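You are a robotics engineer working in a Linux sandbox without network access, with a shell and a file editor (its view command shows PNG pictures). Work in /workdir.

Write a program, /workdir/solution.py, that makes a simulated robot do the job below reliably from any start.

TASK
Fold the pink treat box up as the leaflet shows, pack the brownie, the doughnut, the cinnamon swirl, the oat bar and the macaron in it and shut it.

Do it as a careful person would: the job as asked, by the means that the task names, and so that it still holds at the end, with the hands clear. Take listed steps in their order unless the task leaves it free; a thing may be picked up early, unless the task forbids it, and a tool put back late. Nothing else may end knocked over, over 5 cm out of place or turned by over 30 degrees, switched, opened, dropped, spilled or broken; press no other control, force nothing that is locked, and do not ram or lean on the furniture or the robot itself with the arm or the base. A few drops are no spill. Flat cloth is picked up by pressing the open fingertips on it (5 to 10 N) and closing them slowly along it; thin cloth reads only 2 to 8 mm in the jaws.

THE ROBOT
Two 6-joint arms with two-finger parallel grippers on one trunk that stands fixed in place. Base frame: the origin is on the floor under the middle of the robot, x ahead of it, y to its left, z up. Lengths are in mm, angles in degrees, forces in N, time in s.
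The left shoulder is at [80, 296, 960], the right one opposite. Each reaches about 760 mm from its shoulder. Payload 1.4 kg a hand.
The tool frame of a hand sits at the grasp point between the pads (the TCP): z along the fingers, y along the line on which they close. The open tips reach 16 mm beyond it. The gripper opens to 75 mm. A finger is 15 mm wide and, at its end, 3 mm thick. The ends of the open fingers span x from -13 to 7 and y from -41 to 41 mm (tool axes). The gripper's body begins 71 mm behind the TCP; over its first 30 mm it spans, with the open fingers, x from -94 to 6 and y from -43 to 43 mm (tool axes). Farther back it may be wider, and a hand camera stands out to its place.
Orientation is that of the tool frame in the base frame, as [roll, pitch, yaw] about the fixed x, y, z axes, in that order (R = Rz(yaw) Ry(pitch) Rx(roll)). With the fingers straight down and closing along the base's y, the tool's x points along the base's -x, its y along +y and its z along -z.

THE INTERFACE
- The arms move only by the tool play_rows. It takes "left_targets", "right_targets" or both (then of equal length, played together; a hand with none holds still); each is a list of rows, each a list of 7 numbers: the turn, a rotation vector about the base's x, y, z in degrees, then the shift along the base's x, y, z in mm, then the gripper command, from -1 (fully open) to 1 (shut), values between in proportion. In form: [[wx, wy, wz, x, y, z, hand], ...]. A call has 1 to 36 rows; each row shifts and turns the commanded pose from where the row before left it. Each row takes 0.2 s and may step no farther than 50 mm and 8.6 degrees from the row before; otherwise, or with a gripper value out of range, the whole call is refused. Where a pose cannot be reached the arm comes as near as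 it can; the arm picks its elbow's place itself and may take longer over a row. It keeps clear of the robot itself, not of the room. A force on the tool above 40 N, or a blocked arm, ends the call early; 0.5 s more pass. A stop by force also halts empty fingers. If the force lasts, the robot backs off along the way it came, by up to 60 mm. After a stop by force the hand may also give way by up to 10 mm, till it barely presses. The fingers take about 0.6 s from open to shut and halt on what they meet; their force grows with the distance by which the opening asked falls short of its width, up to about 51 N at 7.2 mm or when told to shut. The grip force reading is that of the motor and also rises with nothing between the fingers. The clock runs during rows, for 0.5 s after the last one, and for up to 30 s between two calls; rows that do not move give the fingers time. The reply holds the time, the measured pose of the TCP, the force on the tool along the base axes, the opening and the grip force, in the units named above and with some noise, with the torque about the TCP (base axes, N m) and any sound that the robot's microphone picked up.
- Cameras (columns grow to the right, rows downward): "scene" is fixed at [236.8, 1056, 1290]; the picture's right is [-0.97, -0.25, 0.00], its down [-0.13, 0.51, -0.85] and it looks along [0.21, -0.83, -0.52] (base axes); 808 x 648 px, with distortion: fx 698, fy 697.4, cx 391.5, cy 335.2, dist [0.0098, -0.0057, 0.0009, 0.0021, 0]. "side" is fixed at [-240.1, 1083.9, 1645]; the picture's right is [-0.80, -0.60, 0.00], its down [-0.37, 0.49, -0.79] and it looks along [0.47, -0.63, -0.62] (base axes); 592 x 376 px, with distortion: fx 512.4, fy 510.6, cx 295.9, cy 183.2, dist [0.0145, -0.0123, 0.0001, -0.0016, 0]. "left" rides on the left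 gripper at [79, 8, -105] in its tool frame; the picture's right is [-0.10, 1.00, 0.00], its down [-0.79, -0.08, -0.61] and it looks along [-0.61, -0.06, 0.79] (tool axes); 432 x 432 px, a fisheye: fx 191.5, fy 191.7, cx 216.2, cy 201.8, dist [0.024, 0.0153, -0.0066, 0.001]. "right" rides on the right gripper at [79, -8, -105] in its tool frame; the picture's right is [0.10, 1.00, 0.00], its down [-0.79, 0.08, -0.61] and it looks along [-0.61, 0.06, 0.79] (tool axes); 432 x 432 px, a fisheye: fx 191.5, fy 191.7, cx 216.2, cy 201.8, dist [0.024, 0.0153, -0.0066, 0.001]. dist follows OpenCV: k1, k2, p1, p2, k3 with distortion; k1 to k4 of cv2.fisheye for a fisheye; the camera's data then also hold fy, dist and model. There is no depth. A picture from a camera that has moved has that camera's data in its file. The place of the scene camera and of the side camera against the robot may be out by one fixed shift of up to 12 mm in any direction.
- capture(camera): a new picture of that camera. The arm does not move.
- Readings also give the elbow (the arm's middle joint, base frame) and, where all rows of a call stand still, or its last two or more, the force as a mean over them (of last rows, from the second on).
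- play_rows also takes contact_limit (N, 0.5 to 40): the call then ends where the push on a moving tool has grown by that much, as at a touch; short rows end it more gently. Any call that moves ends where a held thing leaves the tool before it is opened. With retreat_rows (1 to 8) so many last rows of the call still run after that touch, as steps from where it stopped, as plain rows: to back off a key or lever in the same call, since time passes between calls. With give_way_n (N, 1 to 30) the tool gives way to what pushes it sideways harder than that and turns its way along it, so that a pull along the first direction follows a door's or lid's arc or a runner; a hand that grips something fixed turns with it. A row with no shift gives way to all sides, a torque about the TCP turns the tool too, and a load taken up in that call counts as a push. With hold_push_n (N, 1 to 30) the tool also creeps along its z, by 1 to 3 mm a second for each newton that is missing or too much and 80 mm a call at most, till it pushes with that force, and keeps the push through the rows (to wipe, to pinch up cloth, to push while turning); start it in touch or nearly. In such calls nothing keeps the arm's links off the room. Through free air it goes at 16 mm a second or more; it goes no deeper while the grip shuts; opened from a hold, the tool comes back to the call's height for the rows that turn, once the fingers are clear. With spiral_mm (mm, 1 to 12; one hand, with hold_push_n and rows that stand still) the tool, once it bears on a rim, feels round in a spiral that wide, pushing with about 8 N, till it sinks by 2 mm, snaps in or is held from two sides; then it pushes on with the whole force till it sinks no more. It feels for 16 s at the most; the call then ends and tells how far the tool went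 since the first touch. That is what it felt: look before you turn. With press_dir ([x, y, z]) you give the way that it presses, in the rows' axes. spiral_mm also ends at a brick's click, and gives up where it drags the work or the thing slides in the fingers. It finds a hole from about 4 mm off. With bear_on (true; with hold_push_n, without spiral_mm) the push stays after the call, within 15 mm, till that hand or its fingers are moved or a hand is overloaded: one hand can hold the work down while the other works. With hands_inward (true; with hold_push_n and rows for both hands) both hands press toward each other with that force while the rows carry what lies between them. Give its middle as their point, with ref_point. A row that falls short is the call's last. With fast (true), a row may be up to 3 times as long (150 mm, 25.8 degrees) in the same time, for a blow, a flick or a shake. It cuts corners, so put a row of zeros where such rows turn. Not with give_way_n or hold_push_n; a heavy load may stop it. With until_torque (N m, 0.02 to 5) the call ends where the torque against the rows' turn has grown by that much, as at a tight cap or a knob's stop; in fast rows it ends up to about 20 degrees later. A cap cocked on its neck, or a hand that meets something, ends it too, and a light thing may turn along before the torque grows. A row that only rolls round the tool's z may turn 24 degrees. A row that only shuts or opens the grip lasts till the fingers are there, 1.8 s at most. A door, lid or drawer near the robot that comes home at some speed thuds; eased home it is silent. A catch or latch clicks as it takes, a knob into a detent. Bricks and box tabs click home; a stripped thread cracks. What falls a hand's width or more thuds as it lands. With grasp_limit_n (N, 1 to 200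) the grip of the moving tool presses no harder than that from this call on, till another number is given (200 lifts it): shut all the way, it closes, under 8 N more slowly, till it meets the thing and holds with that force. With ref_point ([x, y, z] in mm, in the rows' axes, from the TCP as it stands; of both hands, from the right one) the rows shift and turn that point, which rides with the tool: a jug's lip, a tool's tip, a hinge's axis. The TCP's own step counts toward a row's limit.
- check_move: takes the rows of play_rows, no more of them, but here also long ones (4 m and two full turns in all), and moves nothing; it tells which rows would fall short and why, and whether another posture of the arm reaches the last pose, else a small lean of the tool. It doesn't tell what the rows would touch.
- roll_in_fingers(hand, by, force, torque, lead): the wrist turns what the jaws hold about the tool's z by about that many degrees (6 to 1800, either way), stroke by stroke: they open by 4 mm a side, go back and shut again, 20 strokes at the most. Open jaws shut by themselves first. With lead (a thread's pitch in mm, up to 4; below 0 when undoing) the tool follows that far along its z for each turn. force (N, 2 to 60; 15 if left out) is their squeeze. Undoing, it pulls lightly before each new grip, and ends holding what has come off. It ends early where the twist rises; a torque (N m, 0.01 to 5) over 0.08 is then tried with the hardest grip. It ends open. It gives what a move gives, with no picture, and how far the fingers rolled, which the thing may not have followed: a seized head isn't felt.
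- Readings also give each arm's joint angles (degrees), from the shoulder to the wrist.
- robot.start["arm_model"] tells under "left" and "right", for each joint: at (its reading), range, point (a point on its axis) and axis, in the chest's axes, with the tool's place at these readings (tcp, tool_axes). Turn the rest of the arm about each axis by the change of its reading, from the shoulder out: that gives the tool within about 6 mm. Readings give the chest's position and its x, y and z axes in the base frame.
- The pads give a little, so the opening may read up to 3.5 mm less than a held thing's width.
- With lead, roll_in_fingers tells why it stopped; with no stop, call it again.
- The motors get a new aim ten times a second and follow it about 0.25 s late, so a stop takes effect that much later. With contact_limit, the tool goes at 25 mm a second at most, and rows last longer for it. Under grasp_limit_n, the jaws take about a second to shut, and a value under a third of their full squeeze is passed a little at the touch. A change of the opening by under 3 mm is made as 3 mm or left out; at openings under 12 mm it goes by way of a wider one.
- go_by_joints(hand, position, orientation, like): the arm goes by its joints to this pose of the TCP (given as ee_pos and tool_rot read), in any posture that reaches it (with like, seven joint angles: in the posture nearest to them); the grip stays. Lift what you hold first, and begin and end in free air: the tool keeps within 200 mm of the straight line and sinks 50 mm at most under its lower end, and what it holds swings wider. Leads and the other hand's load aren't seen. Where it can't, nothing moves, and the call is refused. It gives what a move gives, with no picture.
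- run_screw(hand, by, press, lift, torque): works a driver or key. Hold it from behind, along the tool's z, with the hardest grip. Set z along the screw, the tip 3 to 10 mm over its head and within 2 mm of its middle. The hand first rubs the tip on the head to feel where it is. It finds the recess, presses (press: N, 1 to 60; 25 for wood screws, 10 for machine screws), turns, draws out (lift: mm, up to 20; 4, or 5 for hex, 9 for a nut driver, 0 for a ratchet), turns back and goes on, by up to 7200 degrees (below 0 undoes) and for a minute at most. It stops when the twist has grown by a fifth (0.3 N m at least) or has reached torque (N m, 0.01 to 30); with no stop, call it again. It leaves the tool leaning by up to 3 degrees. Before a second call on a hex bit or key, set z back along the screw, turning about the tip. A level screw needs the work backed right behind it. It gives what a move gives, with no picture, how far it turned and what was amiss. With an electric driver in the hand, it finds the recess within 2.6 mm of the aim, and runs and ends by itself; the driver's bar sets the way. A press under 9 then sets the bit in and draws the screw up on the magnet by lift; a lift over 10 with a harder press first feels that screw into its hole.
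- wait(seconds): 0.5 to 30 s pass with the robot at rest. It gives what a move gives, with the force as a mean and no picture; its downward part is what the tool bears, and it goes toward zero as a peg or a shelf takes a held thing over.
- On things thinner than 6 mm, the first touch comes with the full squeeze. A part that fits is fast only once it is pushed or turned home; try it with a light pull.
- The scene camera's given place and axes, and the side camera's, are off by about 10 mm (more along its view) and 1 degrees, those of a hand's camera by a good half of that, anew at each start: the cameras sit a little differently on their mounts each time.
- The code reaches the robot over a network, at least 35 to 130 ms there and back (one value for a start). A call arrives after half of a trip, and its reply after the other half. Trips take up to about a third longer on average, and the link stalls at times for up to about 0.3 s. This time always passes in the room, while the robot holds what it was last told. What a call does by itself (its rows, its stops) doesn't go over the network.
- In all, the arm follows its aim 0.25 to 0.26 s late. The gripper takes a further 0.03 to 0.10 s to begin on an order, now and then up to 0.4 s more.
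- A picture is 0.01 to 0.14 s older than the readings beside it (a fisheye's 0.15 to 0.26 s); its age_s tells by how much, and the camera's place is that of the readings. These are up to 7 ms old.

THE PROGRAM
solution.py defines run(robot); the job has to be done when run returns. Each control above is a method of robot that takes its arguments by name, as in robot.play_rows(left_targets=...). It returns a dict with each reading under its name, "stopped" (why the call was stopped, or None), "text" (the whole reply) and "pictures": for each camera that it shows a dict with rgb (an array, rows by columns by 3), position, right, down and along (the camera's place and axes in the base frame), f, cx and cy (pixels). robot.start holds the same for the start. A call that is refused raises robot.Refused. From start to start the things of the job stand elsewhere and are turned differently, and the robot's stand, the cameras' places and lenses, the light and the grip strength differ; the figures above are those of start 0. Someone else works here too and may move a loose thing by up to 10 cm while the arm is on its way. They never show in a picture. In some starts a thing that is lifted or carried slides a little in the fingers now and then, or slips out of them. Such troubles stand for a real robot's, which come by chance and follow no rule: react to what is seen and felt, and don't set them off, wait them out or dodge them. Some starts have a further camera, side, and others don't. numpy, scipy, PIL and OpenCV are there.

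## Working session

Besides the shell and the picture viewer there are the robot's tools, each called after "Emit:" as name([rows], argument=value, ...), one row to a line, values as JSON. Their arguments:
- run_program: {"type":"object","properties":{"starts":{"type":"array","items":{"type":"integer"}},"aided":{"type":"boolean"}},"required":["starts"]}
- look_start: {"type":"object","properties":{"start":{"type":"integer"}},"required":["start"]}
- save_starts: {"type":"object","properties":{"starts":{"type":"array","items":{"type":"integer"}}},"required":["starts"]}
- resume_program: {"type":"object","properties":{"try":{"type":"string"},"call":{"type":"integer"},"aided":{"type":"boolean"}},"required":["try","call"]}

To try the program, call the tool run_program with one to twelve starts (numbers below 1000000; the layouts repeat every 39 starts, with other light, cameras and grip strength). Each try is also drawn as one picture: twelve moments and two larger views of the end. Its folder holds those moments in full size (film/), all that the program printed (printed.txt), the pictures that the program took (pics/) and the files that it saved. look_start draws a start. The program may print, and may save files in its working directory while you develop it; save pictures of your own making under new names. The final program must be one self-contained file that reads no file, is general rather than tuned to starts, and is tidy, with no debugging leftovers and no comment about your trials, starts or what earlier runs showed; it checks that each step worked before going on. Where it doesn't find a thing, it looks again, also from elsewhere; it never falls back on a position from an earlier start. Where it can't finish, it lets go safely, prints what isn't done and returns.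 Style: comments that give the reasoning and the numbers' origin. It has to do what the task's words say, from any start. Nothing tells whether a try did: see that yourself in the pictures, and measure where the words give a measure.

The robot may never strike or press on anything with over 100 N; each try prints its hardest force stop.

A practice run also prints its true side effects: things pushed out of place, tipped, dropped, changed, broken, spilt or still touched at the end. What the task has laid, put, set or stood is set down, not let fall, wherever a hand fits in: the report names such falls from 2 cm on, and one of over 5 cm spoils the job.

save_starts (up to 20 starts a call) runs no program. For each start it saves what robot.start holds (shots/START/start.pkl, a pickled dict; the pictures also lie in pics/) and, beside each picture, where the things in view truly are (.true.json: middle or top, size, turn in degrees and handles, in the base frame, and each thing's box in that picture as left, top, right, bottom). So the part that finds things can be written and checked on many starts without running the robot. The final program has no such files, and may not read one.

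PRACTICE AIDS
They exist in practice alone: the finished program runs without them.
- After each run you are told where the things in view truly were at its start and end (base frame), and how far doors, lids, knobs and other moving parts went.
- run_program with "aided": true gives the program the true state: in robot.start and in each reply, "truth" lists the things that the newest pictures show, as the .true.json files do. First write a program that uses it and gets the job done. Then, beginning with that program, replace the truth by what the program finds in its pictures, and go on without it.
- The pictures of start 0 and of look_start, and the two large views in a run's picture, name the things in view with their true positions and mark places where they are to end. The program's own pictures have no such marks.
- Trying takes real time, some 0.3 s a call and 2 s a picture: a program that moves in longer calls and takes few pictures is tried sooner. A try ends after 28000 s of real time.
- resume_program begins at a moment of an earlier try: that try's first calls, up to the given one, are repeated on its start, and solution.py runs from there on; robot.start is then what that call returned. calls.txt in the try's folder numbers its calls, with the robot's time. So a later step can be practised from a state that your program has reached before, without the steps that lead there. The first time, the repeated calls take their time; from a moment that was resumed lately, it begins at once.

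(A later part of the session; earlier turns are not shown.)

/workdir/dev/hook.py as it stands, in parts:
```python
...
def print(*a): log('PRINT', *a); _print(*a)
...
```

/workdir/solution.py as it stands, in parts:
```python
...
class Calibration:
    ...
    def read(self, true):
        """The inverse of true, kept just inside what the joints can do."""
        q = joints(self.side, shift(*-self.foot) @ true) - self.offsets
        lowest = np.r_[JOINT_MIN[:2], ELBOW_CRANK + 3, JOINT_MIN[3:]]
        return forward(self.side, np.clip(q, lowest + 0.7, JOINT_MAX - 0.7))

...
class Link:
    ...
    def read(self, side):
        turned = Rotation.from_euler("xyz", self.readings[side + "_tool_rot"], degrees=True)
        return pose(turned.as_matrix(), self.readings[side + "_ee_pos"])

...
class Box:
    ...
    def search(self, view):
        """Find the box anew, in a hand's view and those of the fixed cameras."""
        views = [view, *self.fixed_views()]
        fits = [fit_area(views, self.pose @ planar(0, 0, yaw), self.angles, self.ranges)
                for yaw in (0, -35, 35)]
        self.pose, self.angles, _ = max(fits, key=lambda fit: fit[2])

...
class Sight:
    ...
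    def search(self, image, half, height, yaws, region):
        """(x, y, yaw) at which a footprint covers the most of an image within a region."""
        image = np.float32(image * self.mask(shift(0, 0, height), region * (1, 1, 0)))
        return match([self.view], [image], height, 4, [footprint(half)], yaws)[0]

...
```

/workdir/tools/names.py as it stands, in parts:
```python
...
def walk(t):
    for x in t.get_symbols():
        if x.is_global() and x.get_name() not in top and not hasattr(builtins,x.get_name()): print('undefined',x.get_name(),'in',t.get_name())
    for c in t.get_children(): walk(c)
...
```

View /workdir/runs/135_start294/film.png

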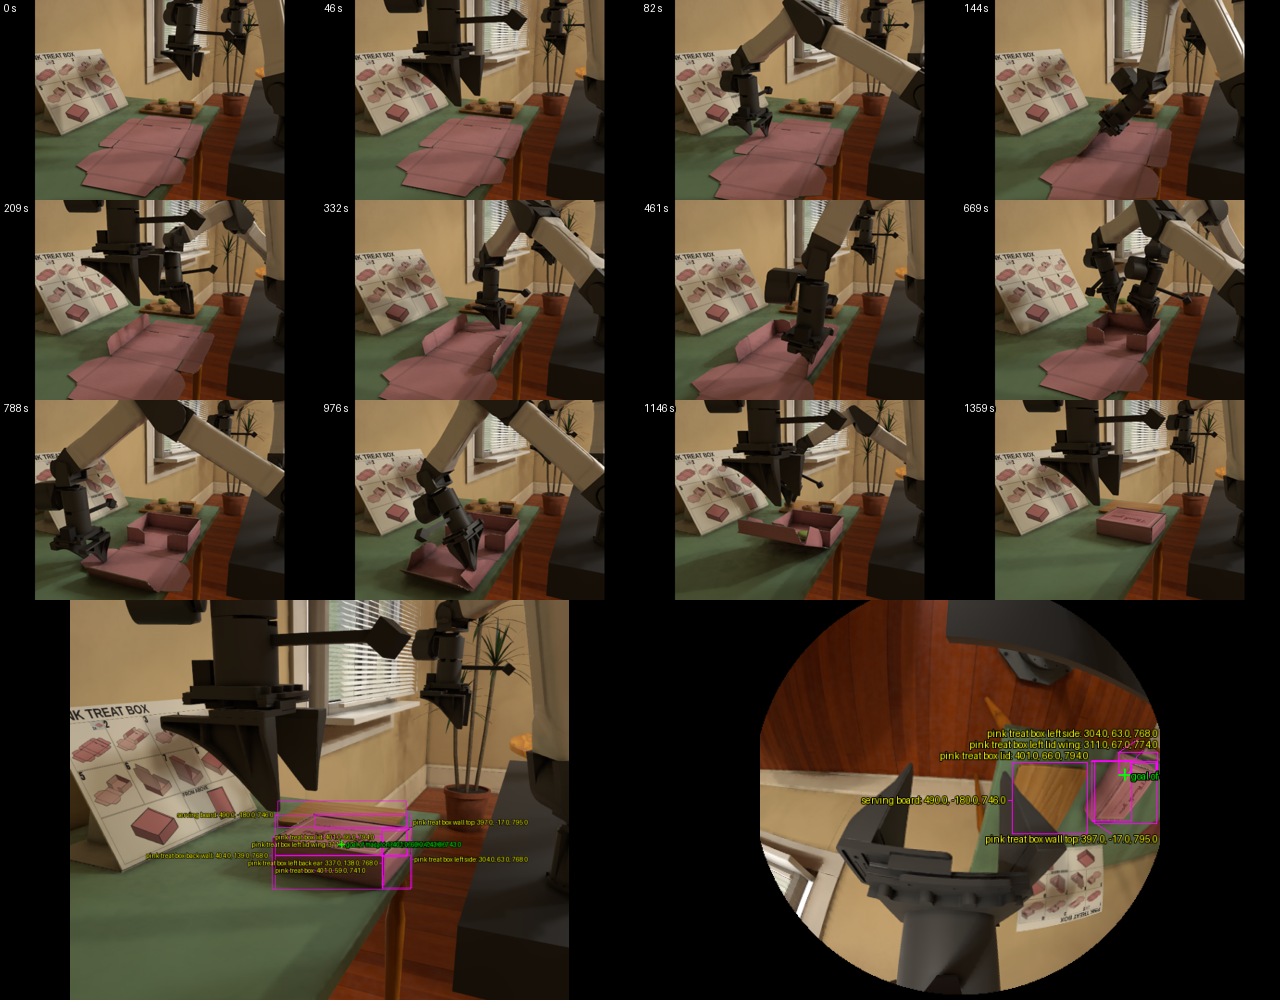

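```bash
cd /workdir; cat src/1_geom.py | head -60; python3 - <<'E'
import ast,re,collections
s=open('/workdir/solution.py').read(); t=ast.parse(s)
defs=[n.name for n in ast.walk(t) if isinstance(n,(ast.FunctionDef,ast.ClassDef))]
consts=[x.id for n in t.body if isinstance(n,ast.Assign) for tt in n.targets for x in ast.walk(tt) if isinstance(x,ast.Name)]
imps=[a.asname or a.name for n in t.body if isinstance(n,(ast.Import,ast.ImportFrom)) for a in n.names]
print('unused:',[d for d in set(defs+consts+imps) if len(re.findall(r'\b'+d+r'\b',s))<2])
for i,l in enumerate(s.split('\n')):
    if re.search(r'\b(trials?|starts?\b ?\d|run \d|debug|TODO|earlier runs?|practice|hack)\b',l,re.I): print(i,l)
print([ (i,len(l)) for i,l in enumerate(s.split('\n')) if len(l)>102])
E
grep -n "print(" solution.py
```

```text
"""Fold the pink treat box, pack the five treats in it and shut it.

The blank is modelled as rigid panels on hinges and is followed with the hand cameras, which
also calibrate the arms against it.  Creased card springs back about half way, so each flap is
folded well past its final angle.  Every step is checked by sight, feel or sound and is tried
again where it has not worked.  Units are mm, degrees, N and s throughout.
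"""
import functools
import itertools
import operator
import re
from contextlib import suppress

import cv2
import numpy as np
from scipy.optimize import least_squares
from scipy.spatial.transform import Rotation


class Stopped(Exception):
    """A move ended early or a check failed; the step may begin again."""


MISHAPS = (Stopped, ValueError, IndexError, cv2.error)  # the latter from fits to useless pictures


# ------------------------------------------------------------------------------- geometry

EX, EY, EZ = np.eye(3)
TABLE = 740.0                       # height of the table top, as measured by touch


def vec(*a):
    return np.array(a, float)


def sin(deg):
    return np.sin(np.radians(deg))


def cos(deg):
    return np.cos(np.radians(deg))


def polar(deg):
    return vec(cos(deg), sin(deg))


def bearing(v):
    return np.degrees(np.arctan2(v[1], v[0]))


def norm(v):
    return np.linalg.norm(v, axis=-1)


def turn(axis, deg=1.0):
    """Rotation matrix about a unit axis, or of a rotation vector in degrees."""
    return cv2.Rodrigues(np.radians(deg) * np.asarray(axis, float))[0]

unused: ['run']
112                 for trial in (x + step, x - step):
113                     value = score(trial)
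115                         x, best = trial, value
[(858, 103), (1491, 103), (1589, 103), (1625, 103), (1898, 103)]
1305:def footprint(half, z=0.0):
1334:        self.hull, self.shaded = (np.concatenate([footprint(0.93 * vec(*self.half), z) for z in zs])
1383:        between = self.mask(np.eye(4), np.r_[apply(board, footprint(BOARD)),
1384:                                             apply(box, footprint((120, 100)))])
1385:        wood = self.chance["board"] * (between > self.mask(board, footprint(BOARD + 10, 6)))
1393:        rim = np.int32(self.view.project(apply(box @ shift(0, 8, 0), footprint((92, 80), 54))))
1415:        return match([self.view], [image], height, 4, [footprint(half)], yaws)[0]
1469:        return np.maximum(apply(T, footprint(half)), (self.room.edge, -np.inf, 0))
1580:            outlines = apply(T, footprint(treat.half, 10)) + steps[:, None]
1624:            T = shift(0, 0, goal[2, 3] - apply(T, footprint(treat.half))[:, 2].min()) @ T
1653:        far = apply(lying, footprint(treat.half))[:, 0].max()
1788:                print(f"The {treat.name} lies in the box, but not in its place.")
1792:                if lying is not None and np.abs(apply(lying, footprint(treat.half))[:, 0]).max() > 83:
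2170:                    print(why)
2181:                print(f"{what}: {why}")
2191:            print("Not done:", ", ".join(what for what, *_ in steps[i:]))
2193:    print("The box is folded, packed and shut.")
```

Emit:
run_program(starts=[276,277,278,279,280,281,282,283,284,286,287,288])

```text
start 276: the program ran to its end; ended at 1272 s after 792 calls; force stops 0; side effects: none; picture: runs/136_start276/film.png
truly, at the start (base frame, mm): pink treat box middle [379.0, 255.0, 741.0], turned 37.0 degrees; brownie middle [556.0, -131.0, 766.0], turned 115.0 degrees; pink treat box inside top [377.0, 256.0, 743.0], turned 37.0 degrees; doughnut middle [477.0, -161.0, 763.0], turned 111.0 degrees; cinnamon swirl middle [397.0, -192.0, 763.0], turned 151.0 degrees; oat bar middle [498.0, -43.0, 763.0], turned -162.0 degrees; macaron middle [386.0, -86.0, 764.0], turned 111.0 degrees; pink treat box left side middle [281.0, 180.0, 741.0], turned to 0.0 degrees (shut 90.0, open 0.0); pink treat box left front ear middle [345.0, 96.0, 741.0], turned to -0.0 degrees (shut 90.0, open 0.0); pink treat box left back ear middle [217.0, 263.0, 741.0], turned to 0.0 degrees (shut 90.0, open 0.0); pink treat box front wall middle [443.0, 171.0, 741.0], turned to -0.0 degrees (shut 90.0, open 0.0); pink treat box wall top middle [461.0, 147.0, 741.0], turned to -0.0 degrees (shut 90.0, open 0.0); pink treat box back wall middle [314.0, 339.0, 741.0], turned to -0.0 degrees (shut 90.0, open 0.0); pink treat box inner wall middle [479.0, 124.0, 741.0], turned to -0.0 degrees (shut 90.0, open 0.0); pink treat box left lid wing middle [162.0, 353.0, 741.0], turned to 0.0 degrees (shut 90.0, open 0.0); pink treat box right side middle [476.0, 330.0, 741.0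], turned to -0.0 degrees (shut 90.0, open 0.0)
truly, at the end (base frame, mm): pink treat box middle [375.0, 81.0, 741.0], turned 0.0 degrees; brownie middle [328.0, 65.0, 757.0], turned 180.0 degrees; pink treat box inside top [375.0, 82.0, 743.0], turned 0.0 degrees; doughnut middle [325.0, 123.0, 754.0], turned 112.0 degrees; cinnamon swirl middle [430.0, 118.0, 754.0], turned 150.0 degrees; oat bar middle [411.0, 61.0, 754.0], turned 179.0 degrees; macaron middle [375.0, 134.0, 755.0], turned 97.0 degrees; pink treat box left back ear middle [308.0, 157.0, 768.0], turned to 89.5 degrees (shut 90.0, open 0.0); pink treat box back wall middle [375.0, 161.0, 768.0], turned to 88.1 degrees (shut 90.0, open 0.0); pink treat box right back ear middle [443.0, 157.0, 768.0], turned to 89.5 degrees (shut 90.0, open 0.0); serving board middle [459.0, -109.0, 746.0], turned 111.0 degrees; pink treat box lid middle [375.0, 87.0, 793.0], turned to 93.0 degrees (shut 90.0, open 0.0); pink treat box left lid wing middle [285.0, 85.0, 773.0], turned to 95.4 degrees (shut 90.0, open 0.0); pink treat box left side middle [278.0, 81.0, 768.0], turned to 89.4 degrees (shut 90.0, open 0.0); pink treat box right lid wing middle [464.0, 84.0, 773.0], turned to 99.5 degrees (shut 90.0, open 0.0); pink treat box wall top middle [375.0, 5.0, 795.0], turned to 88.2 degrees (shut 90.0, open 0.0)
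truly, parts that move: pink treat box left side turns from 90 (shut) to 0 (open) degrees: 0 at the start, 0 to 134.4 on the way, 89.4 at the end; pink treat box left front ear turns from 90 (shut) to 0 (open) degrees: -0 at the start, -0.3 to 153.7 on the way, 89.6 at the end; pink treat box left back ear turns from 90 (shut) to 0 (open) degrees: 0 at the start, -1.8 to 153.5 on the way, 89.5 at the end; pink treat box front wall turns from 90 (shut) to 0 (open) degrees: -0 at the start, -0.1 to 90.6 on the way, 89.5 at the end; pink treat box wall top turns from 90 (shut) to 0 (open) degrees: -0 at the start, -0 to 92.5 on the way, 88.2 at the end; pink treat box back wall turns from 90 (shut) to 0 (open) degrees: -0 at the start, -1 to 90.5 on the way, 88.1 at the end; pink treat box inner wall turns from 90 (shut) to 0 (open) degrees: -0 at the start, -0 to 126.7 on the way, 91 at the end; pink treat box left lid wing turns from 90 (shut) to 0 (open) degrees: 0 at the start, 0 to 161.3 on the way, 95.4 at the end
The box is folded, packed and shut.

start 277: the program ran to its end; ended at 1420 s after 885 calls; force stops 0; side effects: none; picture: runs/136_start277/film.png
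truly, at the start (base frame, mm): pink treat box middle [385.0, 275.0, 741.0], turned 0.0 degrees; brownie middle [514.0, -97.0, 766.0], turned 86.0 degrees; pink treat box inside top [385.0, 277.0, 743.0], turned 0.0 degrees; doughnut middle [430.0, -85.0, 763.0], turned 82.0 degrees; cinnamon swirl middle [346.0, -72.0, 763.0], turned 122.0 degrees; oat bar middle [506.0, 8.0, 763.0], turned 169.0 degrees; macaron middle [388.0, 25.0, 764.0], turned 82.0 degrees; pink treat box front wall middle [385.0, 169.0, 741.0], turned to -0.0 degrees (shut 90.0, open 0.0); pink treat box wall top middle [385.0, 140.0, 741.0], turned to -0.0 degrees (shut 90.0, open 0.0); pink treat box left front ear middle [262.0, 170.0, 741.0], turned to -0.0 degrees (shut 90.0, open 0.0); pink treat box inner wall middle [385.0, 110.0, 741.0], turned to -0.0 degrees (shut 90.0, open 0.0); pink treat box left side middle [262.0, 275.0, 741.0], turned to 0.0 degrees (shut 90.0, open 0.0); pink treat box right front ear middle [508.0, 170.0, 741.0], turned to -0.0 degrees (shut 90.0, open 0.0); pink treat box right side middle [508.0, 275.0, 741.0], turned to 0.0 degrees (shut 90.0, open 0.0); pink treat box back wall middle [385.0, 381.0, 741.0], turned to -0.0 degrees (shut 90.0, open 0.0); pink treat box left back ear middle [262.0, 380.0, 741.0], turned to 0.0 degrees (shut 90.0, open 0.0)
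truly, at the end (base frame, mm): pink treat box middle [378.0, 182.0, 741.0], turned -1.0 degrees; brownie middle [332.0, 167.0, 757.0], turned 89.0 degrees; pink treat box inside top [378.0, 184.0, 743.0], turned -1.0 degrees; doughnut middle [325.0, 225.0, 754.0], turned 50.0 degrees; cinnamon swirl middle [427.0, 219.0, 754.0], turned 49.0 degrees; oat bar middle [416.0, 157.0, 754.0], turned 179.0 degrees; macaron middle [378.0, 227.0, 755.0], turned -10.0 degrees; pink treat box left back ear middle [312.0, 259.0, 768.0], turned to 89.5 degrees (shut 90.0, open 0.0); pink treat box back wall middle [380.0, 262.0, 768.0], turned to 87.7 degrees (shut 90.0, open 0.0); pink treat box right back ear middle [447.0, 257.0, 768.0], turned to 89.5 degrees (shut 90.0, open 0.0); pink treat box lid middle [378.0, 189.0, 794.0], turned to 93.0 degrees (shut 90.0, open 0.0); pink treat box left lid wing middle [289.0, 188.0, 773.0], turned to 96.8 degrees (shut 90.0, open 0.0); pink treat box left side middle [281.0, 184.0, 768.0], turned to 89.4 degrees (shut 90.0, open 0.0); pink treat box right lid wing middle [467.0, 184.0, 773.0], turned to 98.3 degrees (shut 90.0, open 0.0); pink treat box right side middle [475.0, 180.0, 768.0], turned to 89.5 degrees (shut 90.0, open 0.0); pink treat box wall top middle [377.0, 106.0, 795.0], turned to 88.2 degrees (shut 90.0, open 0.0)
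truly, parts that move: pink treat box front wall turns from 90 (shut) to 0 (open) degrees: -0 at the start, -0.1 to 90.7 on the way, 89.5 at the end; pink treat box wall top turns from 90 (shut) to 0 (open) degrees: -0 at the start, -0.1 to 91.4 on the way, 88.2 at the end; pink treat box left front ear turns from 90 (shut) to 0 (open) degrees: -0 at the start, -0.9 to 152.7 on the way, 89.6 at the end; pink treat box inner wall turns from 90 (shut) to 0 (open) degrees: -0 at the start, -0 to 125.2 on the way, 91.1 at the end; pink treat box left side turns from 90 (shut) to 0 (open) degrees: 0 at the start, 0 to 134.9 on the way, 89.4 at the end; pink treat box right front ear turns from 90 (shut) to 0 (open) degrees: -0 at the start, -0.9 to 153.7 on the way, 89.6 at the end; pink treat box right side turns from 90 (shut) to 0 (open) degrees: 0 at the start, 0 to 134.6 on the way, 89.5 at the end; pink treat box back wall turns from 90 (shut) to 0 (open) degrees: -0 at the start, -1.1 to 90.5 on the way, 87.7 at the end
pack treat 3 of 5: right arm: stopped in row 8 (right hand): the held thing left the tool; the commanded pose is now the measured one
pack treat 4 of 5: left arm: stopped in row 11 (left hand): the held thing left the tool; the commanded pose is now the measured one
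pack treat 5 of 5: left arm: stopped in row 2 (left hand): the held thing left the tool; the commanded pose is now the measured one
The box is folded, packed and shut.

start 278: the program ran to its end; ended at 1391 s after 838 calls; force stops 2, the hardest at 40 N; side effects: none; picture: runs/136_start278/film.png
truly, at the start (base frame, mm): pink treat box middle [437.0, 215.0, 741.0], turned -10.0 degrees; brownie middle [257.0, -102.0, 766.0], turned -86.0 degrees; pink treat box inside top [437.0, 217.0, 743.0], turned -10.0 degrees; doughnut middle [342.0, -102.0, 763.0], turned -90.0 degrees; cinnamon swirl middle [427.0, -101.0, 763.0], turned -50.0 degrees; oat bar middle [281.0, -205.0, 763.0], turned -3.0 degrees; macaron middle [401.0, -204.0, 764.0], turned -90.0 degrees; serving board middle [340.0, -157.0, 746.0], turned -90.0 degrees; pink treat box left front ear middle [297.0, 133.0, 741.0], turned to -0.0 degrees (shut 90.0, open 0.0); pink treat box wall top middle [413.0, 82.0, 741.0], turned to -0.0 degrees (shut 90.0, open 0.0); pink treat box inner wall middle [408.0, 53.0, 741.0], turned to -0.0 degrees (shut 90.0, open 0.0); pink treat box front wall middle [418.0, 111.0, 741.0], turned to -0.0 degrees (shut 90.0, open 0.0); pink treat box left side middle [315.0, 236.0, 741.0], turned to 0.0 degrees (shut 90.0, open 0.0); pink treat box right front ear middle [540.0, 91.0, 741.0], turned to -0.0 degrees (shut 90.0, open 0.0); pink treat box left back ear middle [333.0, 340.0, 741.0], turned to 0.0 degrees (shut 90.0, open 0.0); pink treat box right side middle [558.0, 194.0, 741.0], turned to 0.0 degrees (shut 90.0, open 0.0)
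truly, at the end (base frame, mm): pink treat box middle [394.0, 92.0, 741.0], turned -1.0 degrees; brownie middle [348.0, 77.0, 757.0], turned -90.0 degrees; pink treat box inside top [394.0, 94.0, 743.0], turned -1.0 degrees; doughnut middle [343.0, 134.0, 754.0], turned -86.0 degrees; cinnamon swirl middle [449.0, 132.0, 754.0], turned -50.0 degrees; oat bar middle [425.0, 71.0, 754.0], turned -2.0 degrees; macaron middle [396.0, 141.0, 755.0], turned -10.0 degrees; serving board middle [340.0, -157.0, 746.0], turned -90.0 degrees; pink treat box left back ear middle [328.0, 169.0, 768.0], turned to 89.6 degrees (shut 90.0, open 0.0); pink treat box back wall middle [395.0, 172.0, 768.0], turned to 87.7 degrees (shut 90.0, open 0.0); pink treat box right back ear middle [463.0, 167.0, 768.0], turned to 89.5 degrees (shut 90.0, open 0.0); pink treat box lid middle [394.0, 99.0, 793.0], turned to 93.7 degrees (shut 90.0, open 0.0); pink treat box left lid wing middle [304.0, 97.0, 772.0], turned to 95.3 degrees (shut 90.0, open 0.0); pink treat box left side middle [298.0, 93.0, 768.0], turned to 89.5 degrees (shut 90.0, open 0.0); pink treat box right lid wing middle [483.0, 95.0, 772.0], turned to 98.6 degrees (shut 90.0, open 0.0); pink treat box right side middle [491.0, 91.0, 768.0], turned to 89.5 degrees (shut 90.0, open 0.0)
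truly, parts that move: pink treat box left front ear turns from 90 (shut) to 0 (open) degrees: -0 at the start, -0.8 to 153.8 on the way, 89.6 at the end; pink treat box wall top turns from 90 (shut) to 0 (open) degrees: -0 at the start, -0 to 90.2 on the way, 88.1 at the end; pink treat box inner wall turns from 90 (shut) to 0 (open) degrees: -0 at the start, -0 to 124.2 on the way, 91.2 at the end; pink treat box front wall turns from 90 (shut) to 0 (open) degrees: -0 at the start, -0.1 to 90.8 on the way, 89.5 at the end; pink treat box left side turns from 90 (shut) to 0 (open) degrees: 0 at the start, 0 to 134.9 on the way, 89.5 at the end; pink treat box right front ear turns from 90 (shut) to 0 (open) degrees: -0 at the start, -0.4 to 153.3 on the way, 89.6 at the end; pink treat box left back ear turns from 90 (shut) to 0 (open) degrees: 0 at the start, -0.8 to 154 on the way, 89.6 at the end; pink treat box right side turns from 90 (shut) to 0 (open) degrees: 0 at the start, 0 to 134.5 on the way, 89.5 at the end
The box is folded, packed and shut.

start 279: the program ran to its end; ended at 1326 s after 794 calls; force stops 0; side effects: none; picture: runs/136_start279/film.png
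truly, at the start (base frame, mm): pink treat box middle [454.0, 242.0, 741.0], turned 27.0 degrees; brownie middle [376.0, -36.0, 766.0], turned -79.0 degrees; pink treat box inside top [453.0, 244.0, 743.0], turned 27.0 degrees; doughnut middle [459.0, -25.0, 763.0], turned -83.0 degrees; cinnamon swirl middle [544.0, -14.0, 763.0], turned -43.0 degrees; oat bar middle [412.0, -135.0, 763.0], turned 4.0 degrees; macaron middle [531.0, -119.0, 764.0], turned -83.0 degrees; pink treat box left side middle [344.0, 187.0, 741.0], turned to 0.0 degrees (shut 90.0, open 0.0); pink treat box left back ear middle [297.0, 281.0, 741.0], turned to 0.0 degrees (shut 90.0, open 0.0); pink treat box left front ear middle [391.0, 93.0, 741.0], turned to -0.0 degrees (shut 90.0, open 0.0); pink treat box back wall middle [406.0, 337.0, 741.0], turned to -0.0 degrees (shut 90.0, open 0.0); pink treat box front wall middle [501.0, 148.0, 741.0], turned to -0.0 degrees (shut 90.0, open 0.0); pink treat box left lid wing middle [259.0, 379.0, 741.0], turned to 0.0 degrees (shut 90.0, open 0.0); pink treat box wall top middle [515.0, 121.0, 741.0], turned to -0.0 degrees (shut 90.0, open 0.0); serving board middle [465.0, -80.0, 746.0], turned -83.0 degrees; pink treat box lid middle [361.0, 426.0, 741.0], turned to 0.0 degrees (shut 90.0, open 0.0)
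truly, at the end (base frame, mm): pink treat box middle [398.0, 113.0, 741.0], turned -2.0 degrees; brownie middle [349.0, 96.0, 757.0], turned -2.0 degrees; pink treat box inside top [398.0, 114.0, 743.0], turned -2.0 degrees; doughnut middle [351.0, 154.0, 754.0], turned -81.0 degrees; cinnamon swirl middle [449.0, 152.0, 754.0], turned -13.0 degrees; oat bar middle [430.0, 91.0, 754.0], turned -2.0 degrees; macaron middle [399.0, 162.0, 755.0], turned -9.0 degrees; pink treat box left back ear middle [333.0, 191.0, 768.0], turned to 89.5 degrees (shut 90.0, open 0.0); pink treat box back wall middle [400.0, 193.0, 768.0], turned to 87.8 degrees (shut 90.0, open 0.0); pink treat box right back ear middle [468.0, 187.0, 768.0], turned to 89.5 degrees (shut 90.0, open 0.0); pink treat box lid middle [398.0, 120.0, 793.0], turned to 93.4 degrees (shut 90.0, open 0.0); pink treat box left lid wing middle [308.0, 119.0, 773.0], turned to 93.8 degrees (shut 90.0, open 0.0); pink treat box left side middle [301.0, 115.0, 768.0], turned to 89.6 degrees (shut 90.0, open 0.0); pink treat box right lid wing middle [487.0, 114.0, 773.0], turned to 99.3 degrees (shut 90.0, open 0.0); pink treat box right side middle [495.0, 110.0, 768.0], turned to 89.5 degrees (shut 90.0, open 0.0); serving board middle [465.0, -80.0, 746.0], turned -83.0 degrees
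truly, parts that move: pink treat box left side turns from 90 (shut) to 0 (open) degrees: 0 at the start, 0 to 134.4 on the way, 89.6 at the end; pink treat box left back ear turns from 90 (shut) to 0 (open) degrees: 0 at the start, -0.3 to 153.2 on the way, 89.5 at the end; pink treat box left front ear turns from 90 (shut) to 0 (open) degrees: -0 at the start, -0.6 to 153.5 on the way, 89.6 at the end; pink treat box back wall turns from 90 (shut) to 0 (open) degrees: -0 at the start, -1 to 90.5 on the way, 87.8 at the end; pink treat box front wall turns from 90 (shut) to 0 (open) degrees: -0 at the start, -0.1 to 90.7 on the way, 89.5 at the end; pink treat box left lid wing turns from 90 (shut) to 0 (open) degrees: 0 at the start, 0 to 158.6 on the way, 93.8 at the end; pink treat box wall top turns from 90 (shut) to 0 (open) degrees: -0 at the start, -0.1 to 94.4 on the way, 88.5 at the end; pink treat box lid turns from 90 (shut) to 0 (open) degrees: 0 at the start, -0.4 to 93.4 on the way, 93.4 at the end
The box is folded, packed and shut.

start 280: the program ran to its end; ended at 1300 s after 807 calls; force stops 0; side effects: none; picture: runs/136_start280/film.png
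truly, at the start (base frame, mm): pink treat box middle [416.0, 268.0, 741.0], turned 38.0 degrees; brownie middle [547.0, -131.0, 766.0], turned 101.0 degrees; pink treat box inside top [415.0, 269.0, 743.0], turned 38.0 degrees; doughnut middle [463.0, -143.0, 763.0], turned 98.0 degrees; cinnamon swirl middle [378.0, -154.0, 763.0], turned 137.0 degrees; oat bar middle [510.0, -32.0, 763.0], turned -176.0 degrees; macaron middle [391.0, -48.0, 764.0], turned 97.0 degrees; pink treat box left side middle [318.0, 193.0, 741.0], turned to 0.0 degrees (shut 90.0, open 0.0); pink treat box left front ear middle [382.0, 109.0, 741.0], turned to -0.0 degrees (shut 90.0, open 0.0); pink treat box left back ear middle [254.0, 276.0, 741.0], turned to 0.0 degrees (shut 90.0, open 0.0); pink treat box front wall middle [480.0, 184.0, 741.0], turned to -0.0 degrees (shut 90.0, open 0.0); pink treat box wall top middle [499.0, 160.0, 741.0], turned to -0.0 degrees (shut 90.0, open 0.0); pink treat box back wall middle [351.0, 351.0, 741.0], turned to -0.0 degrees (shut 90.0, open 0.0); pink treat box inner wall middle [516.0, 137.0, 741.0], turned to -0.0 degrees (shut 90.0, open 0.0); pink treat box left lid wing middle [199.0, 365.0, 741.0], turned to 0.0 degrees (shut 90.0, open 0.0); pink treat box lid middle [290.0, 431.0, 741.0], turned to -0.0 degrees (shut 90.0, open 0.0)
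truly, at the end (base frame, mm): pink treat box middle [395.0, 121.0, 741.0], turned 0.0 degrees; brownie middle [348.0, 103.0, 757.0], turned 179.0 degrees; pink treat box inside top [396.0, 123.0, 743.0], turned 0.0 degrees; doughnut middle [341.0, 163.0, 754.0], turned 99.0 degrees; cinnamon swirl middle [432.0, 154.0, 754.0], turned -106.0 degrees; oat bar middle [425.0, 104.0, 754.0], turned 180.0 degrees; macaron middle [389.0, 174.0, 755.0], turned 8.0 degrees; pink treat box left back ear middle [328.0, 197.0, 768.0], turned to 89.5 degrees (shut 90.0, open 0.0); pink treat box back wall middle [396.0, 201.0, 768.0], turned to 87.8 degrees (shut 90.0, open 0.0); pink treat box right back ear middle [463.0, 197.0, 768.0], turned to 89.5 degrees (shut 90.0, open 0.0); pink treat box lid middle [396.0, 128.0, 793.0], turned to 93.2 degrees (shut 90.0, open 0.0); pink treat box left lid wing middle [305.0, 126.0, 773.0], turned to 95.5 degrees (shut 90.0, open 0.0); pink treat box left side middle [299.0, 122.0, 768.0], turned to 89.4 degrees (shut 90.0, open 0.0); pink treat box right lid wing middle [484.0, 125.0, 773.0], turned to 98.8 degrees (shut 90.0, open 0.0); serving board middle [460.0, -88.0, 746.0], turned 98.0 degrees; pink treat box right side middle [492.0, 121.0, 768.0], turned to 89.5 degrees (shut 90.0, open 0.0)
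truly, parts that move: pink treat box left side turns from 90 (shut) to 0 (open) degrees: 0 at the start, 0 to 134.7 on the way, 89.4 at the end; pink treat box left front ear turns from 90 (shut) to 0 (open) degrees: -0 at the start, -0.6 to 152.1 on the way, 89.6 at the end; pink treat box left back ear turns from 90 (shut) to 0 (open) degrees: 0 at the start, -0.9 to 152.4 on the way, 89.5 at the end; pink treat box front wall turns from 90 (shut) to 0 (open) degrees: -0 at the start, -0.1 to 90.8 on the way, 89.5 at the end; pink treat box wall top turns from 90 (shut) to 0 (open) degrees: -0 at the start, -0.3 to 89.2 on the way, 87.4 at the end; pink treat box back wall turns from 90 (shut) to 0 (open) degrees: -0 at the start, -1 to 90.5 on the way, 87.8 at the end; pink treat box inner wall turns from 90 (shut) to 0 (open) degrees: -0 at the start, -0 to 125.7 on the way, 91.8 at the end; pink treat box left lid wing turns from 90 (shut) to 0 (open) degrees: 0 at the start, 0 to 161.4 on the way, 95.5 at the end
pack treat 4 of 5: right arm: stopped in row 5 (right hand): the held thing left the tool; the commanded pose is now the measured one
The box is folded, packed and shut.

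start 281: the program ran to its end; ended at 1276 s after 786 calls; force stops 0; side effects: none; picture: runs/136_start281/film.png
truly, at the start (base frame, mm): pink treat box middle [469.0, 239.0, 741.0], turned 18.0 degrees; brownie middle [440.0, -39.0, 766.0], turned -70.0 degrees; pink treat box inside top [468.0, 241.0, 743.0], turned 18.0 degrees; doughnut middle [521.0, -16.0, 763.0], turned -74.0 degrees; cinnamon swirl middle [603.0, 7.0, 763.0], turned -34.0 degrees; oat bar middle [490.0, -132.0, 763.0], turned 13.0 degrees; macaron middle [605.0, -99.0, 764.0], turned -74.0 degrees; pink treat box left front ear middle [384.0, 101.0, 741.0], turned to -0.0 degrees (shut 90.0, open 0.0); pink treat box left side middle [352.0, 201.0, 741.0], turned to 0.0 degrees (shut 90.0, open 0.0); pink treat box left back ear middle [320.0, 301.0, 741.0], turned to 0.0 degrees (shut 90.0, open 0.0); pink treat box front wall middle [502.0, 138.0, 741.0], turned to -0.0 degrees (shut 90.0, open 0.0); pink treat box wall top middle [511.0, 110.0, 741.0], turned to -0.0 degrees (shut 90.0, open 0.0); pink treat box inner wall middle [520.0, 82.0, 741.0], turned to -0.0 degrees (shut 90.0, open 0.0); pink treat box back wall middle [436.0, 340.0, 741.0], turned to -0.0 degrees (shut 90.0, open 0.0); pink treat box left lid wing middle [298.0, 404.0, 741.0], turned to 0.0 degrees (shut 90.0, open 0.0); serving board middle [534.0, -69.0, 746.0], turned -74.0 degrees
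truly, at the end (base frame, mm): pink treat box middle [412.0, 124.0, 741.0], turned -1.0 degrees; brownie middle [364.0, 106.0, 757.0], turned -1.0 degrees; pink treat box inside top [412.0, 125.0, 743.0], turned -1.0 degrees; doughnut middle [363.0, 166.0, 754.0], turned -58.0 degrees; cinnamon swirl middle [456.0, 158.0, 754.0], turned 29.0 degrees; oat bar middle [445.0, 102.0, 754.0], turned -1.0 degrees; macaron middle [409.0, 171.0, 755.0], turned -14.0 degrees; pink treat box left back ear middle [346.0, 201.0, 768.0], turned to 89.5 degrees (shut 90.0, open 0.0); pink treat box back wall middle [414.0, 204.0, 768.0], turned to 87.8 degrees (shut 90.0, open 0.0); pink treat box right back ear middle [481.0, 198.0, 768.0], turned to 89.5 degrees (shut 90.0, open 0.0); pink treat box left lid wing middle [322.0, 130.0, 772.0], turned to 96.3 degrees (shut 90.0, open 0.0); pink treat box lid middle [412.0, 131.0, 792.0], turned to 93.8 degrees (shut 90.0, open 0.0); pink treat box left side middle [315.0, 126.0, 768.0], turned to 89.6 degrees (shut 90.0, open 0.0); pink treat box right lid wing middle [501.0, 126.0, 772.0], turned to 98.5 degrees (shut 90.0, open 0.0); pink treat box right side middle [509.0, 121.0, 768.0], turned to 89.7 degrees (shut 90.0, open 0.0); pink treat box wall top middle [410.0, 48.0, 795.0], turned to 89.0 degrees (shut 90.0, open 0.0)
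truly, parts that move: pink treat box left front ear turns from 90 (shut) to 0 (open) degrees: -0 at the start, -0.3 to 153.2 on the way, 89.6 at the end; pink treat box left side turns from 90 (shut) to 0 (open) degrees: 0 at the start, 0 to 134.3 on the way, 89.6 at the end; pink treat box left back ear turns from 90 (shut) to 0 (open) degrees: 0 at the start, -0.3 to 154.1 on the way, 89.5 at the end; pink treat box front wall turns from 90 (shut) to 0 (open) degrees: -0 at the start, -0.1 to 90.9 on the way, 89.5 at the end; pink treat box wall top turns from 90 (shut) to 0 (open) degrees: -0 at the start, -0.1 to 94.1 on the way, 89 at the end; pink treat box inner wall turns from 90 (shut) to 0 (open) degrees: -0 at the start, -0 to 125 on the way, 90.3 at the end; pink treat box back wall turns from 90 (shut) to 0 (open) degrees: -0 at the start, -1.1 to 90.5 on the way, 87.8 at the end; pink treat box left lid wing turns from 90 (shut) to 0 (open) degrees: 0 at the start, 0 to 162.7 on the way, 96.3 at the end
The box is folded, packed and shut.

start 282: the program ran to its end; ended at 1373 s after 832 calls; force stops 0; side effects: none; picture: runs/136_start282/film.png
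truly, at the start (base frame, mm): pink treat box middle [522.0, 224.0, 741.0], turned -35.0 degrees; brownie middle [401.0, -80.0, 766.0], turned -85.0 degrees; pink treat box inside top [523.0, 225.0, 743.0], turned -35.0 degrees; doughnut middle [486.0, -79.0, 763.0], turned -89.0 degrees; cinnamon swirl middle [571.0, -78.0, 763.0], turned -49.0 degrees; oat bar middle [426.0, -183.0, 763.0], turned -2.0 degrees; macaron middle [546.0, -181.0, 764.0], turned -89.0 degrees; pink treat box left front ear middle [361.0, 207.0, 741.0], turned to -0.0 degrees (shut 90.0, open 0.0); pink treat box wall top middle [445.0, 112.0, 741.0], turned to -0.0 degrees (shut 90.0, open 0.0); pink treat box inner wall middle [428.0, 88.0, 741.0], turned to -0.0 degrees (shut 90.0, open 0.0); pink treat box front wall middle [462.0, 136.0, 741.0], turned to -0.0 degrees (shut 90.0, open 0.0); pink treat box left side middle [420.0, 293.0, 741.0], turned to 0.0 degrees (shut 90.0, open 0.0); serving board middle [485.0, -134.0, 746.0], turned -89.0 degrees; pink treat box right front ear middle [563.0, 67.0, 741.0], turned to -0.0 degrees (shut 90.0, open 0.0); pink treat box left back ear middle [480.0, 380.0, 741.0], turned to 0.0 degrees (shut 90.0, open 0.0); pink treat box right side middle [623.0, 154.0, 741.0], turned to 0.0 degrees (shut 90.0, open 0.0)
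truly, at the end (base frame, mm): pink treat box middle [411.0, 77.0, 741.0], turned -1.0 degrees; brownie middle [362.0, 57.0, 757.0], turned -2.0 degrees; pink treat box inside top [411.0, 79.0, 743.0], turned -1.0 degrees; doughnut middle [361.0, 120.0, 754.0], turned -88.0 degrees; cinnamon swirl middle [466.0, 114.0, 754.0], turned -32.0 degrees; oat bar middle [442.0, 52.0, 754.0], turned -2.0 degrees; macaron middle [412.0, 124.0, 755.0], turned -15.0 degrees; pink treat box left back ear middle [345.0, 155.0, 768.0], turned to 89.5 degrees (shut 90.0, open 0.0); pink treat box back wall middle [413.0, 158.0, 768.0], turned to 87.8 degrees (shut 90.0, open 0.0); serving board middle [485.0, -134.0, 746.0], turned -89.0 degrees; pink treat box right back ear middle [480.0, 152.0, 768.0], turned to 89.5 degrees (shut 90.0, open 0.0); pink treat box left lid wing middle [321.0, 84.0, 772.0], turned to 96.9 degrees (shut 90.0, open 0.0); pink treat box lid middle [411.0, 85.0, 792.0], turned to 94.2 degrees (shut 90.0, open 0.0); pink treat box left side middle [314.0, 80.0, 768.0], turned to 89.6 degrees (shut 90.0, open 0.0); pink treat box left front ear middle [342.0, 3.0, 768.0], turned to 89.6 degrees (shut 90.0, open 0.0); pink treat box wall top middle [409.0, 1.0, 794.0], turned to 90.5 degrees (shut 90.0, open 0.0)
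truly, parts that move: pink treat box left front ear turns from 90 (shut) to 0 (open) degrees: -0 at the start, -2.1 to 153.3 on the way, 89.6 at the end; pink treat box wall top turns from 90 (shut) to 0 (open) degrees: -0 at the start, -0.2 to 94.8 on the way, 90.5 at the end; pink treat box inner wall turns from 90 (shut) to 0 (open) degrees: -0 at the start, -0 to 123.5 on the way, 88.7 at the end; pink treat box front wall turns from 90 (shut) to 0 (open) degrees: -0 at the start, -0.1 to 90.8 on the way, 89.5 at the end; pink treat box left side turns from 90 (shut) to 0 (open) degrees: 0 at the start, 0 to 136 on the way, 89.6 at the end; pink treat box right front ear turns from 90 (shut) to 0 (open) degrees: -0 at the start, -0.4 to 151.2 on the way, 89.6 at the end; pink treat box left back ear turns from 90 (shut) to 0 (open) degrees: 0 at the start, -2.2 to 152.4 on the way, 89.5 at the end; pink treat box right side turns from 90 (shut) to 0 (open) degrees: 0 at the start, 0 to 134.3 on the way, 89.8 at the end
The box is folded, packed and shut.

start 283: the program ran to its end; ended at 1353 s after 858 calls; force stops 0; side effects: none; picture: runs/136_start283/film.png
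truly, at the start (base frame, mm): pink treat box middle [435.0, 113.0, 741.0], turned 4.0 degrees; brownie middle [411.0, -189.0, 766.0], turned -87.0 degrees; pink treat box inside top [435.0, 115.0, 743.0], turned 4.0 degrees; doughnut middle [496.0, -190.0, 763.0], turned -91.0 degrees; cinnamon swirl middle [581.0, -192.0, 763.0], turned -51.0 degrees; oat bar middle [432.0, -292.0, 763.0], turned -4.0 degrees; macaron middle [552.0, -295.0, 764.0], turned -91.0 degrees; pink treat box left side middle [312.0, 104.0, 741.0], turned to -0.0 degrees (shut 90.0, open 0.0); pink treat box left front ear middle [319.0, 0.0, 741.0], turned to -0.0 degrees (shut 90.0, open 0.0); pink treat box left back ear middle [305.0, 209.0, 741.0], turned to 0.0 degrees (shut 90.0, open 0.0); pink treat box front wall middle [442.0, 8.0, 741.0], turned to -0.0 degrees (shut 90.0, open 0.0); pink treat box wall top middle [444.0, -22.0, 741.0], turned to -0.0 degrees (shut 90.0, open 0.0); pink treat box back wall middle [427.0, 219.0, 741.0], turned to -0.0 degrees (shut 90.0, open 0.0); pink treat box inner wall middle [446.0, -52.0, 741.0], turned to -0.0 degrees (shut 90.0, open 0.0); pink treat box left lid wing middle [308.0, 314.0, 741.0], turned to 0.0 degrees (shut 90.0, open 0.0); pink treat box right side middle [558.0, 122.0, 741.0], turned to 0.0 degrees (shut 90.0, open 0.0)
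truly, at the end (base frame, mm): pink treat box middle [404.0, 81.0, 741.0], turned -4.0 degrees; brownie middle [356.0, 69.0, 757.0], turned -3.0 degrees; pink treat box inside top [404.0, 83.0, 743.0], turned -4.0 degrees; doughnut middle [355.0, 128.0, 754.0], turned 7.0 degrees; cinnamon swirl middle [466.0, 121.0, 754.0], turned -19.0 degrees; oat bar middle [435.0, 58.0, 754.0], turned -3.0 degrees; macaron middle [404.0, 127.0, 755.0], turned -19.0 degrees; serving board middle [493.0, -245.0, 746.0], turned -91.0 degrees; pink treat box left back ear middle [341.0, 161.0, 768.0], turned to 89.5 degrees (shut 90.0, open 0.0); pink treat box back wall middle [409.0, 161.0, 768.0], turned to 87.7 degrees (shut 90.0, open 0.0); pink treat box right back ear middle [476.0, 153.0, 768.0], turned to 89.5 degrees (shut 90.0, open 0.0); pink treat box lid middle [404.0, 88.0, 793.0], turned to 93.5 degrees (shut 90.0, open 0.0); pink treat box left lid wing middle [314.0, 91.0, 773.0], turned to 95.7 degrees (shut 90.0, open 0.0); pink treat box left side middle [307.0, 87.0, 768.0], turned to 89.5 degrees (shut 90.0, open 0.0); pink treat box right lid wing middle [493.0, 80.0, 773.0], turned to 98.7 degrees (shut 90.0, open 0.0); red t-shirt middle [573.0, 740.0, 742.0], its own corners (two of the hem, then the upper outer ends) [[339.0, 577.0, 742.0], [344.0, 910.0, 742.0], [692.0, 990.0, 743.0], [684.0, 485.0, 743.0]], the middle of its top edge [776.0, 736.0, 742.0], 100% lying open
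truly, parts that move: pink treat box left side turns from 90 (shut) to 0 (open) degrees: -0 at the start, -0 to 134.5 on the way, 89.5 at the end; pink treat box left front ear turns from 90 (shut) to 0 (open) degrees: -0 at the start, -0.5 to 154.5 on the way, 89.6 at the end; pink treat box left back ear turns from 90 (shut) to 0 (open) degrees: 0 at the start, -0.5 to 153.6 on the way, 89.5 at the end; pink treat box front wall turns from 90 (shut) to 0 (open) degrees: -0 at the start, -0.1 to 90.8 on the way, 89.5 at the end; pink treat box wall top turns from 90 (shut) to 0 (open) degrees: -0 at the start, -0.1 to 92.6 on the way, 88.5 at the end; pink treat box back wall turns from 90 (shut) to 0 (open) degrees: -0 at the start, -0.9 to 90.5 on the way, 87.7 at the end; pink treat box inner wall turns from 90 (shut) to 0 (open) degrees: -0 at the start, -0 to 125.2 on the way, 90.7 at the end; pink treat box left lid wing turns from 90 (shut) to 0 (open) degrees: 0 at the start, 0 to 162.1 on the way, 95.7 at the end
pack treat 3 of 5: right arm: stopped in row 5 (right hand): the held thing left the tool; the commanded pose is now the measured one
pack treat 3 of 5: right arm: stopped in row 12 (right hand): the held thing left the tool; the commanded pose is now the measured one
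The box is folded, packed and shut.

start 284: the program ran to its end; ended at 1269 s after 791 calls; force stops 0; side effects: none; picture: runs/136_start284/film.png
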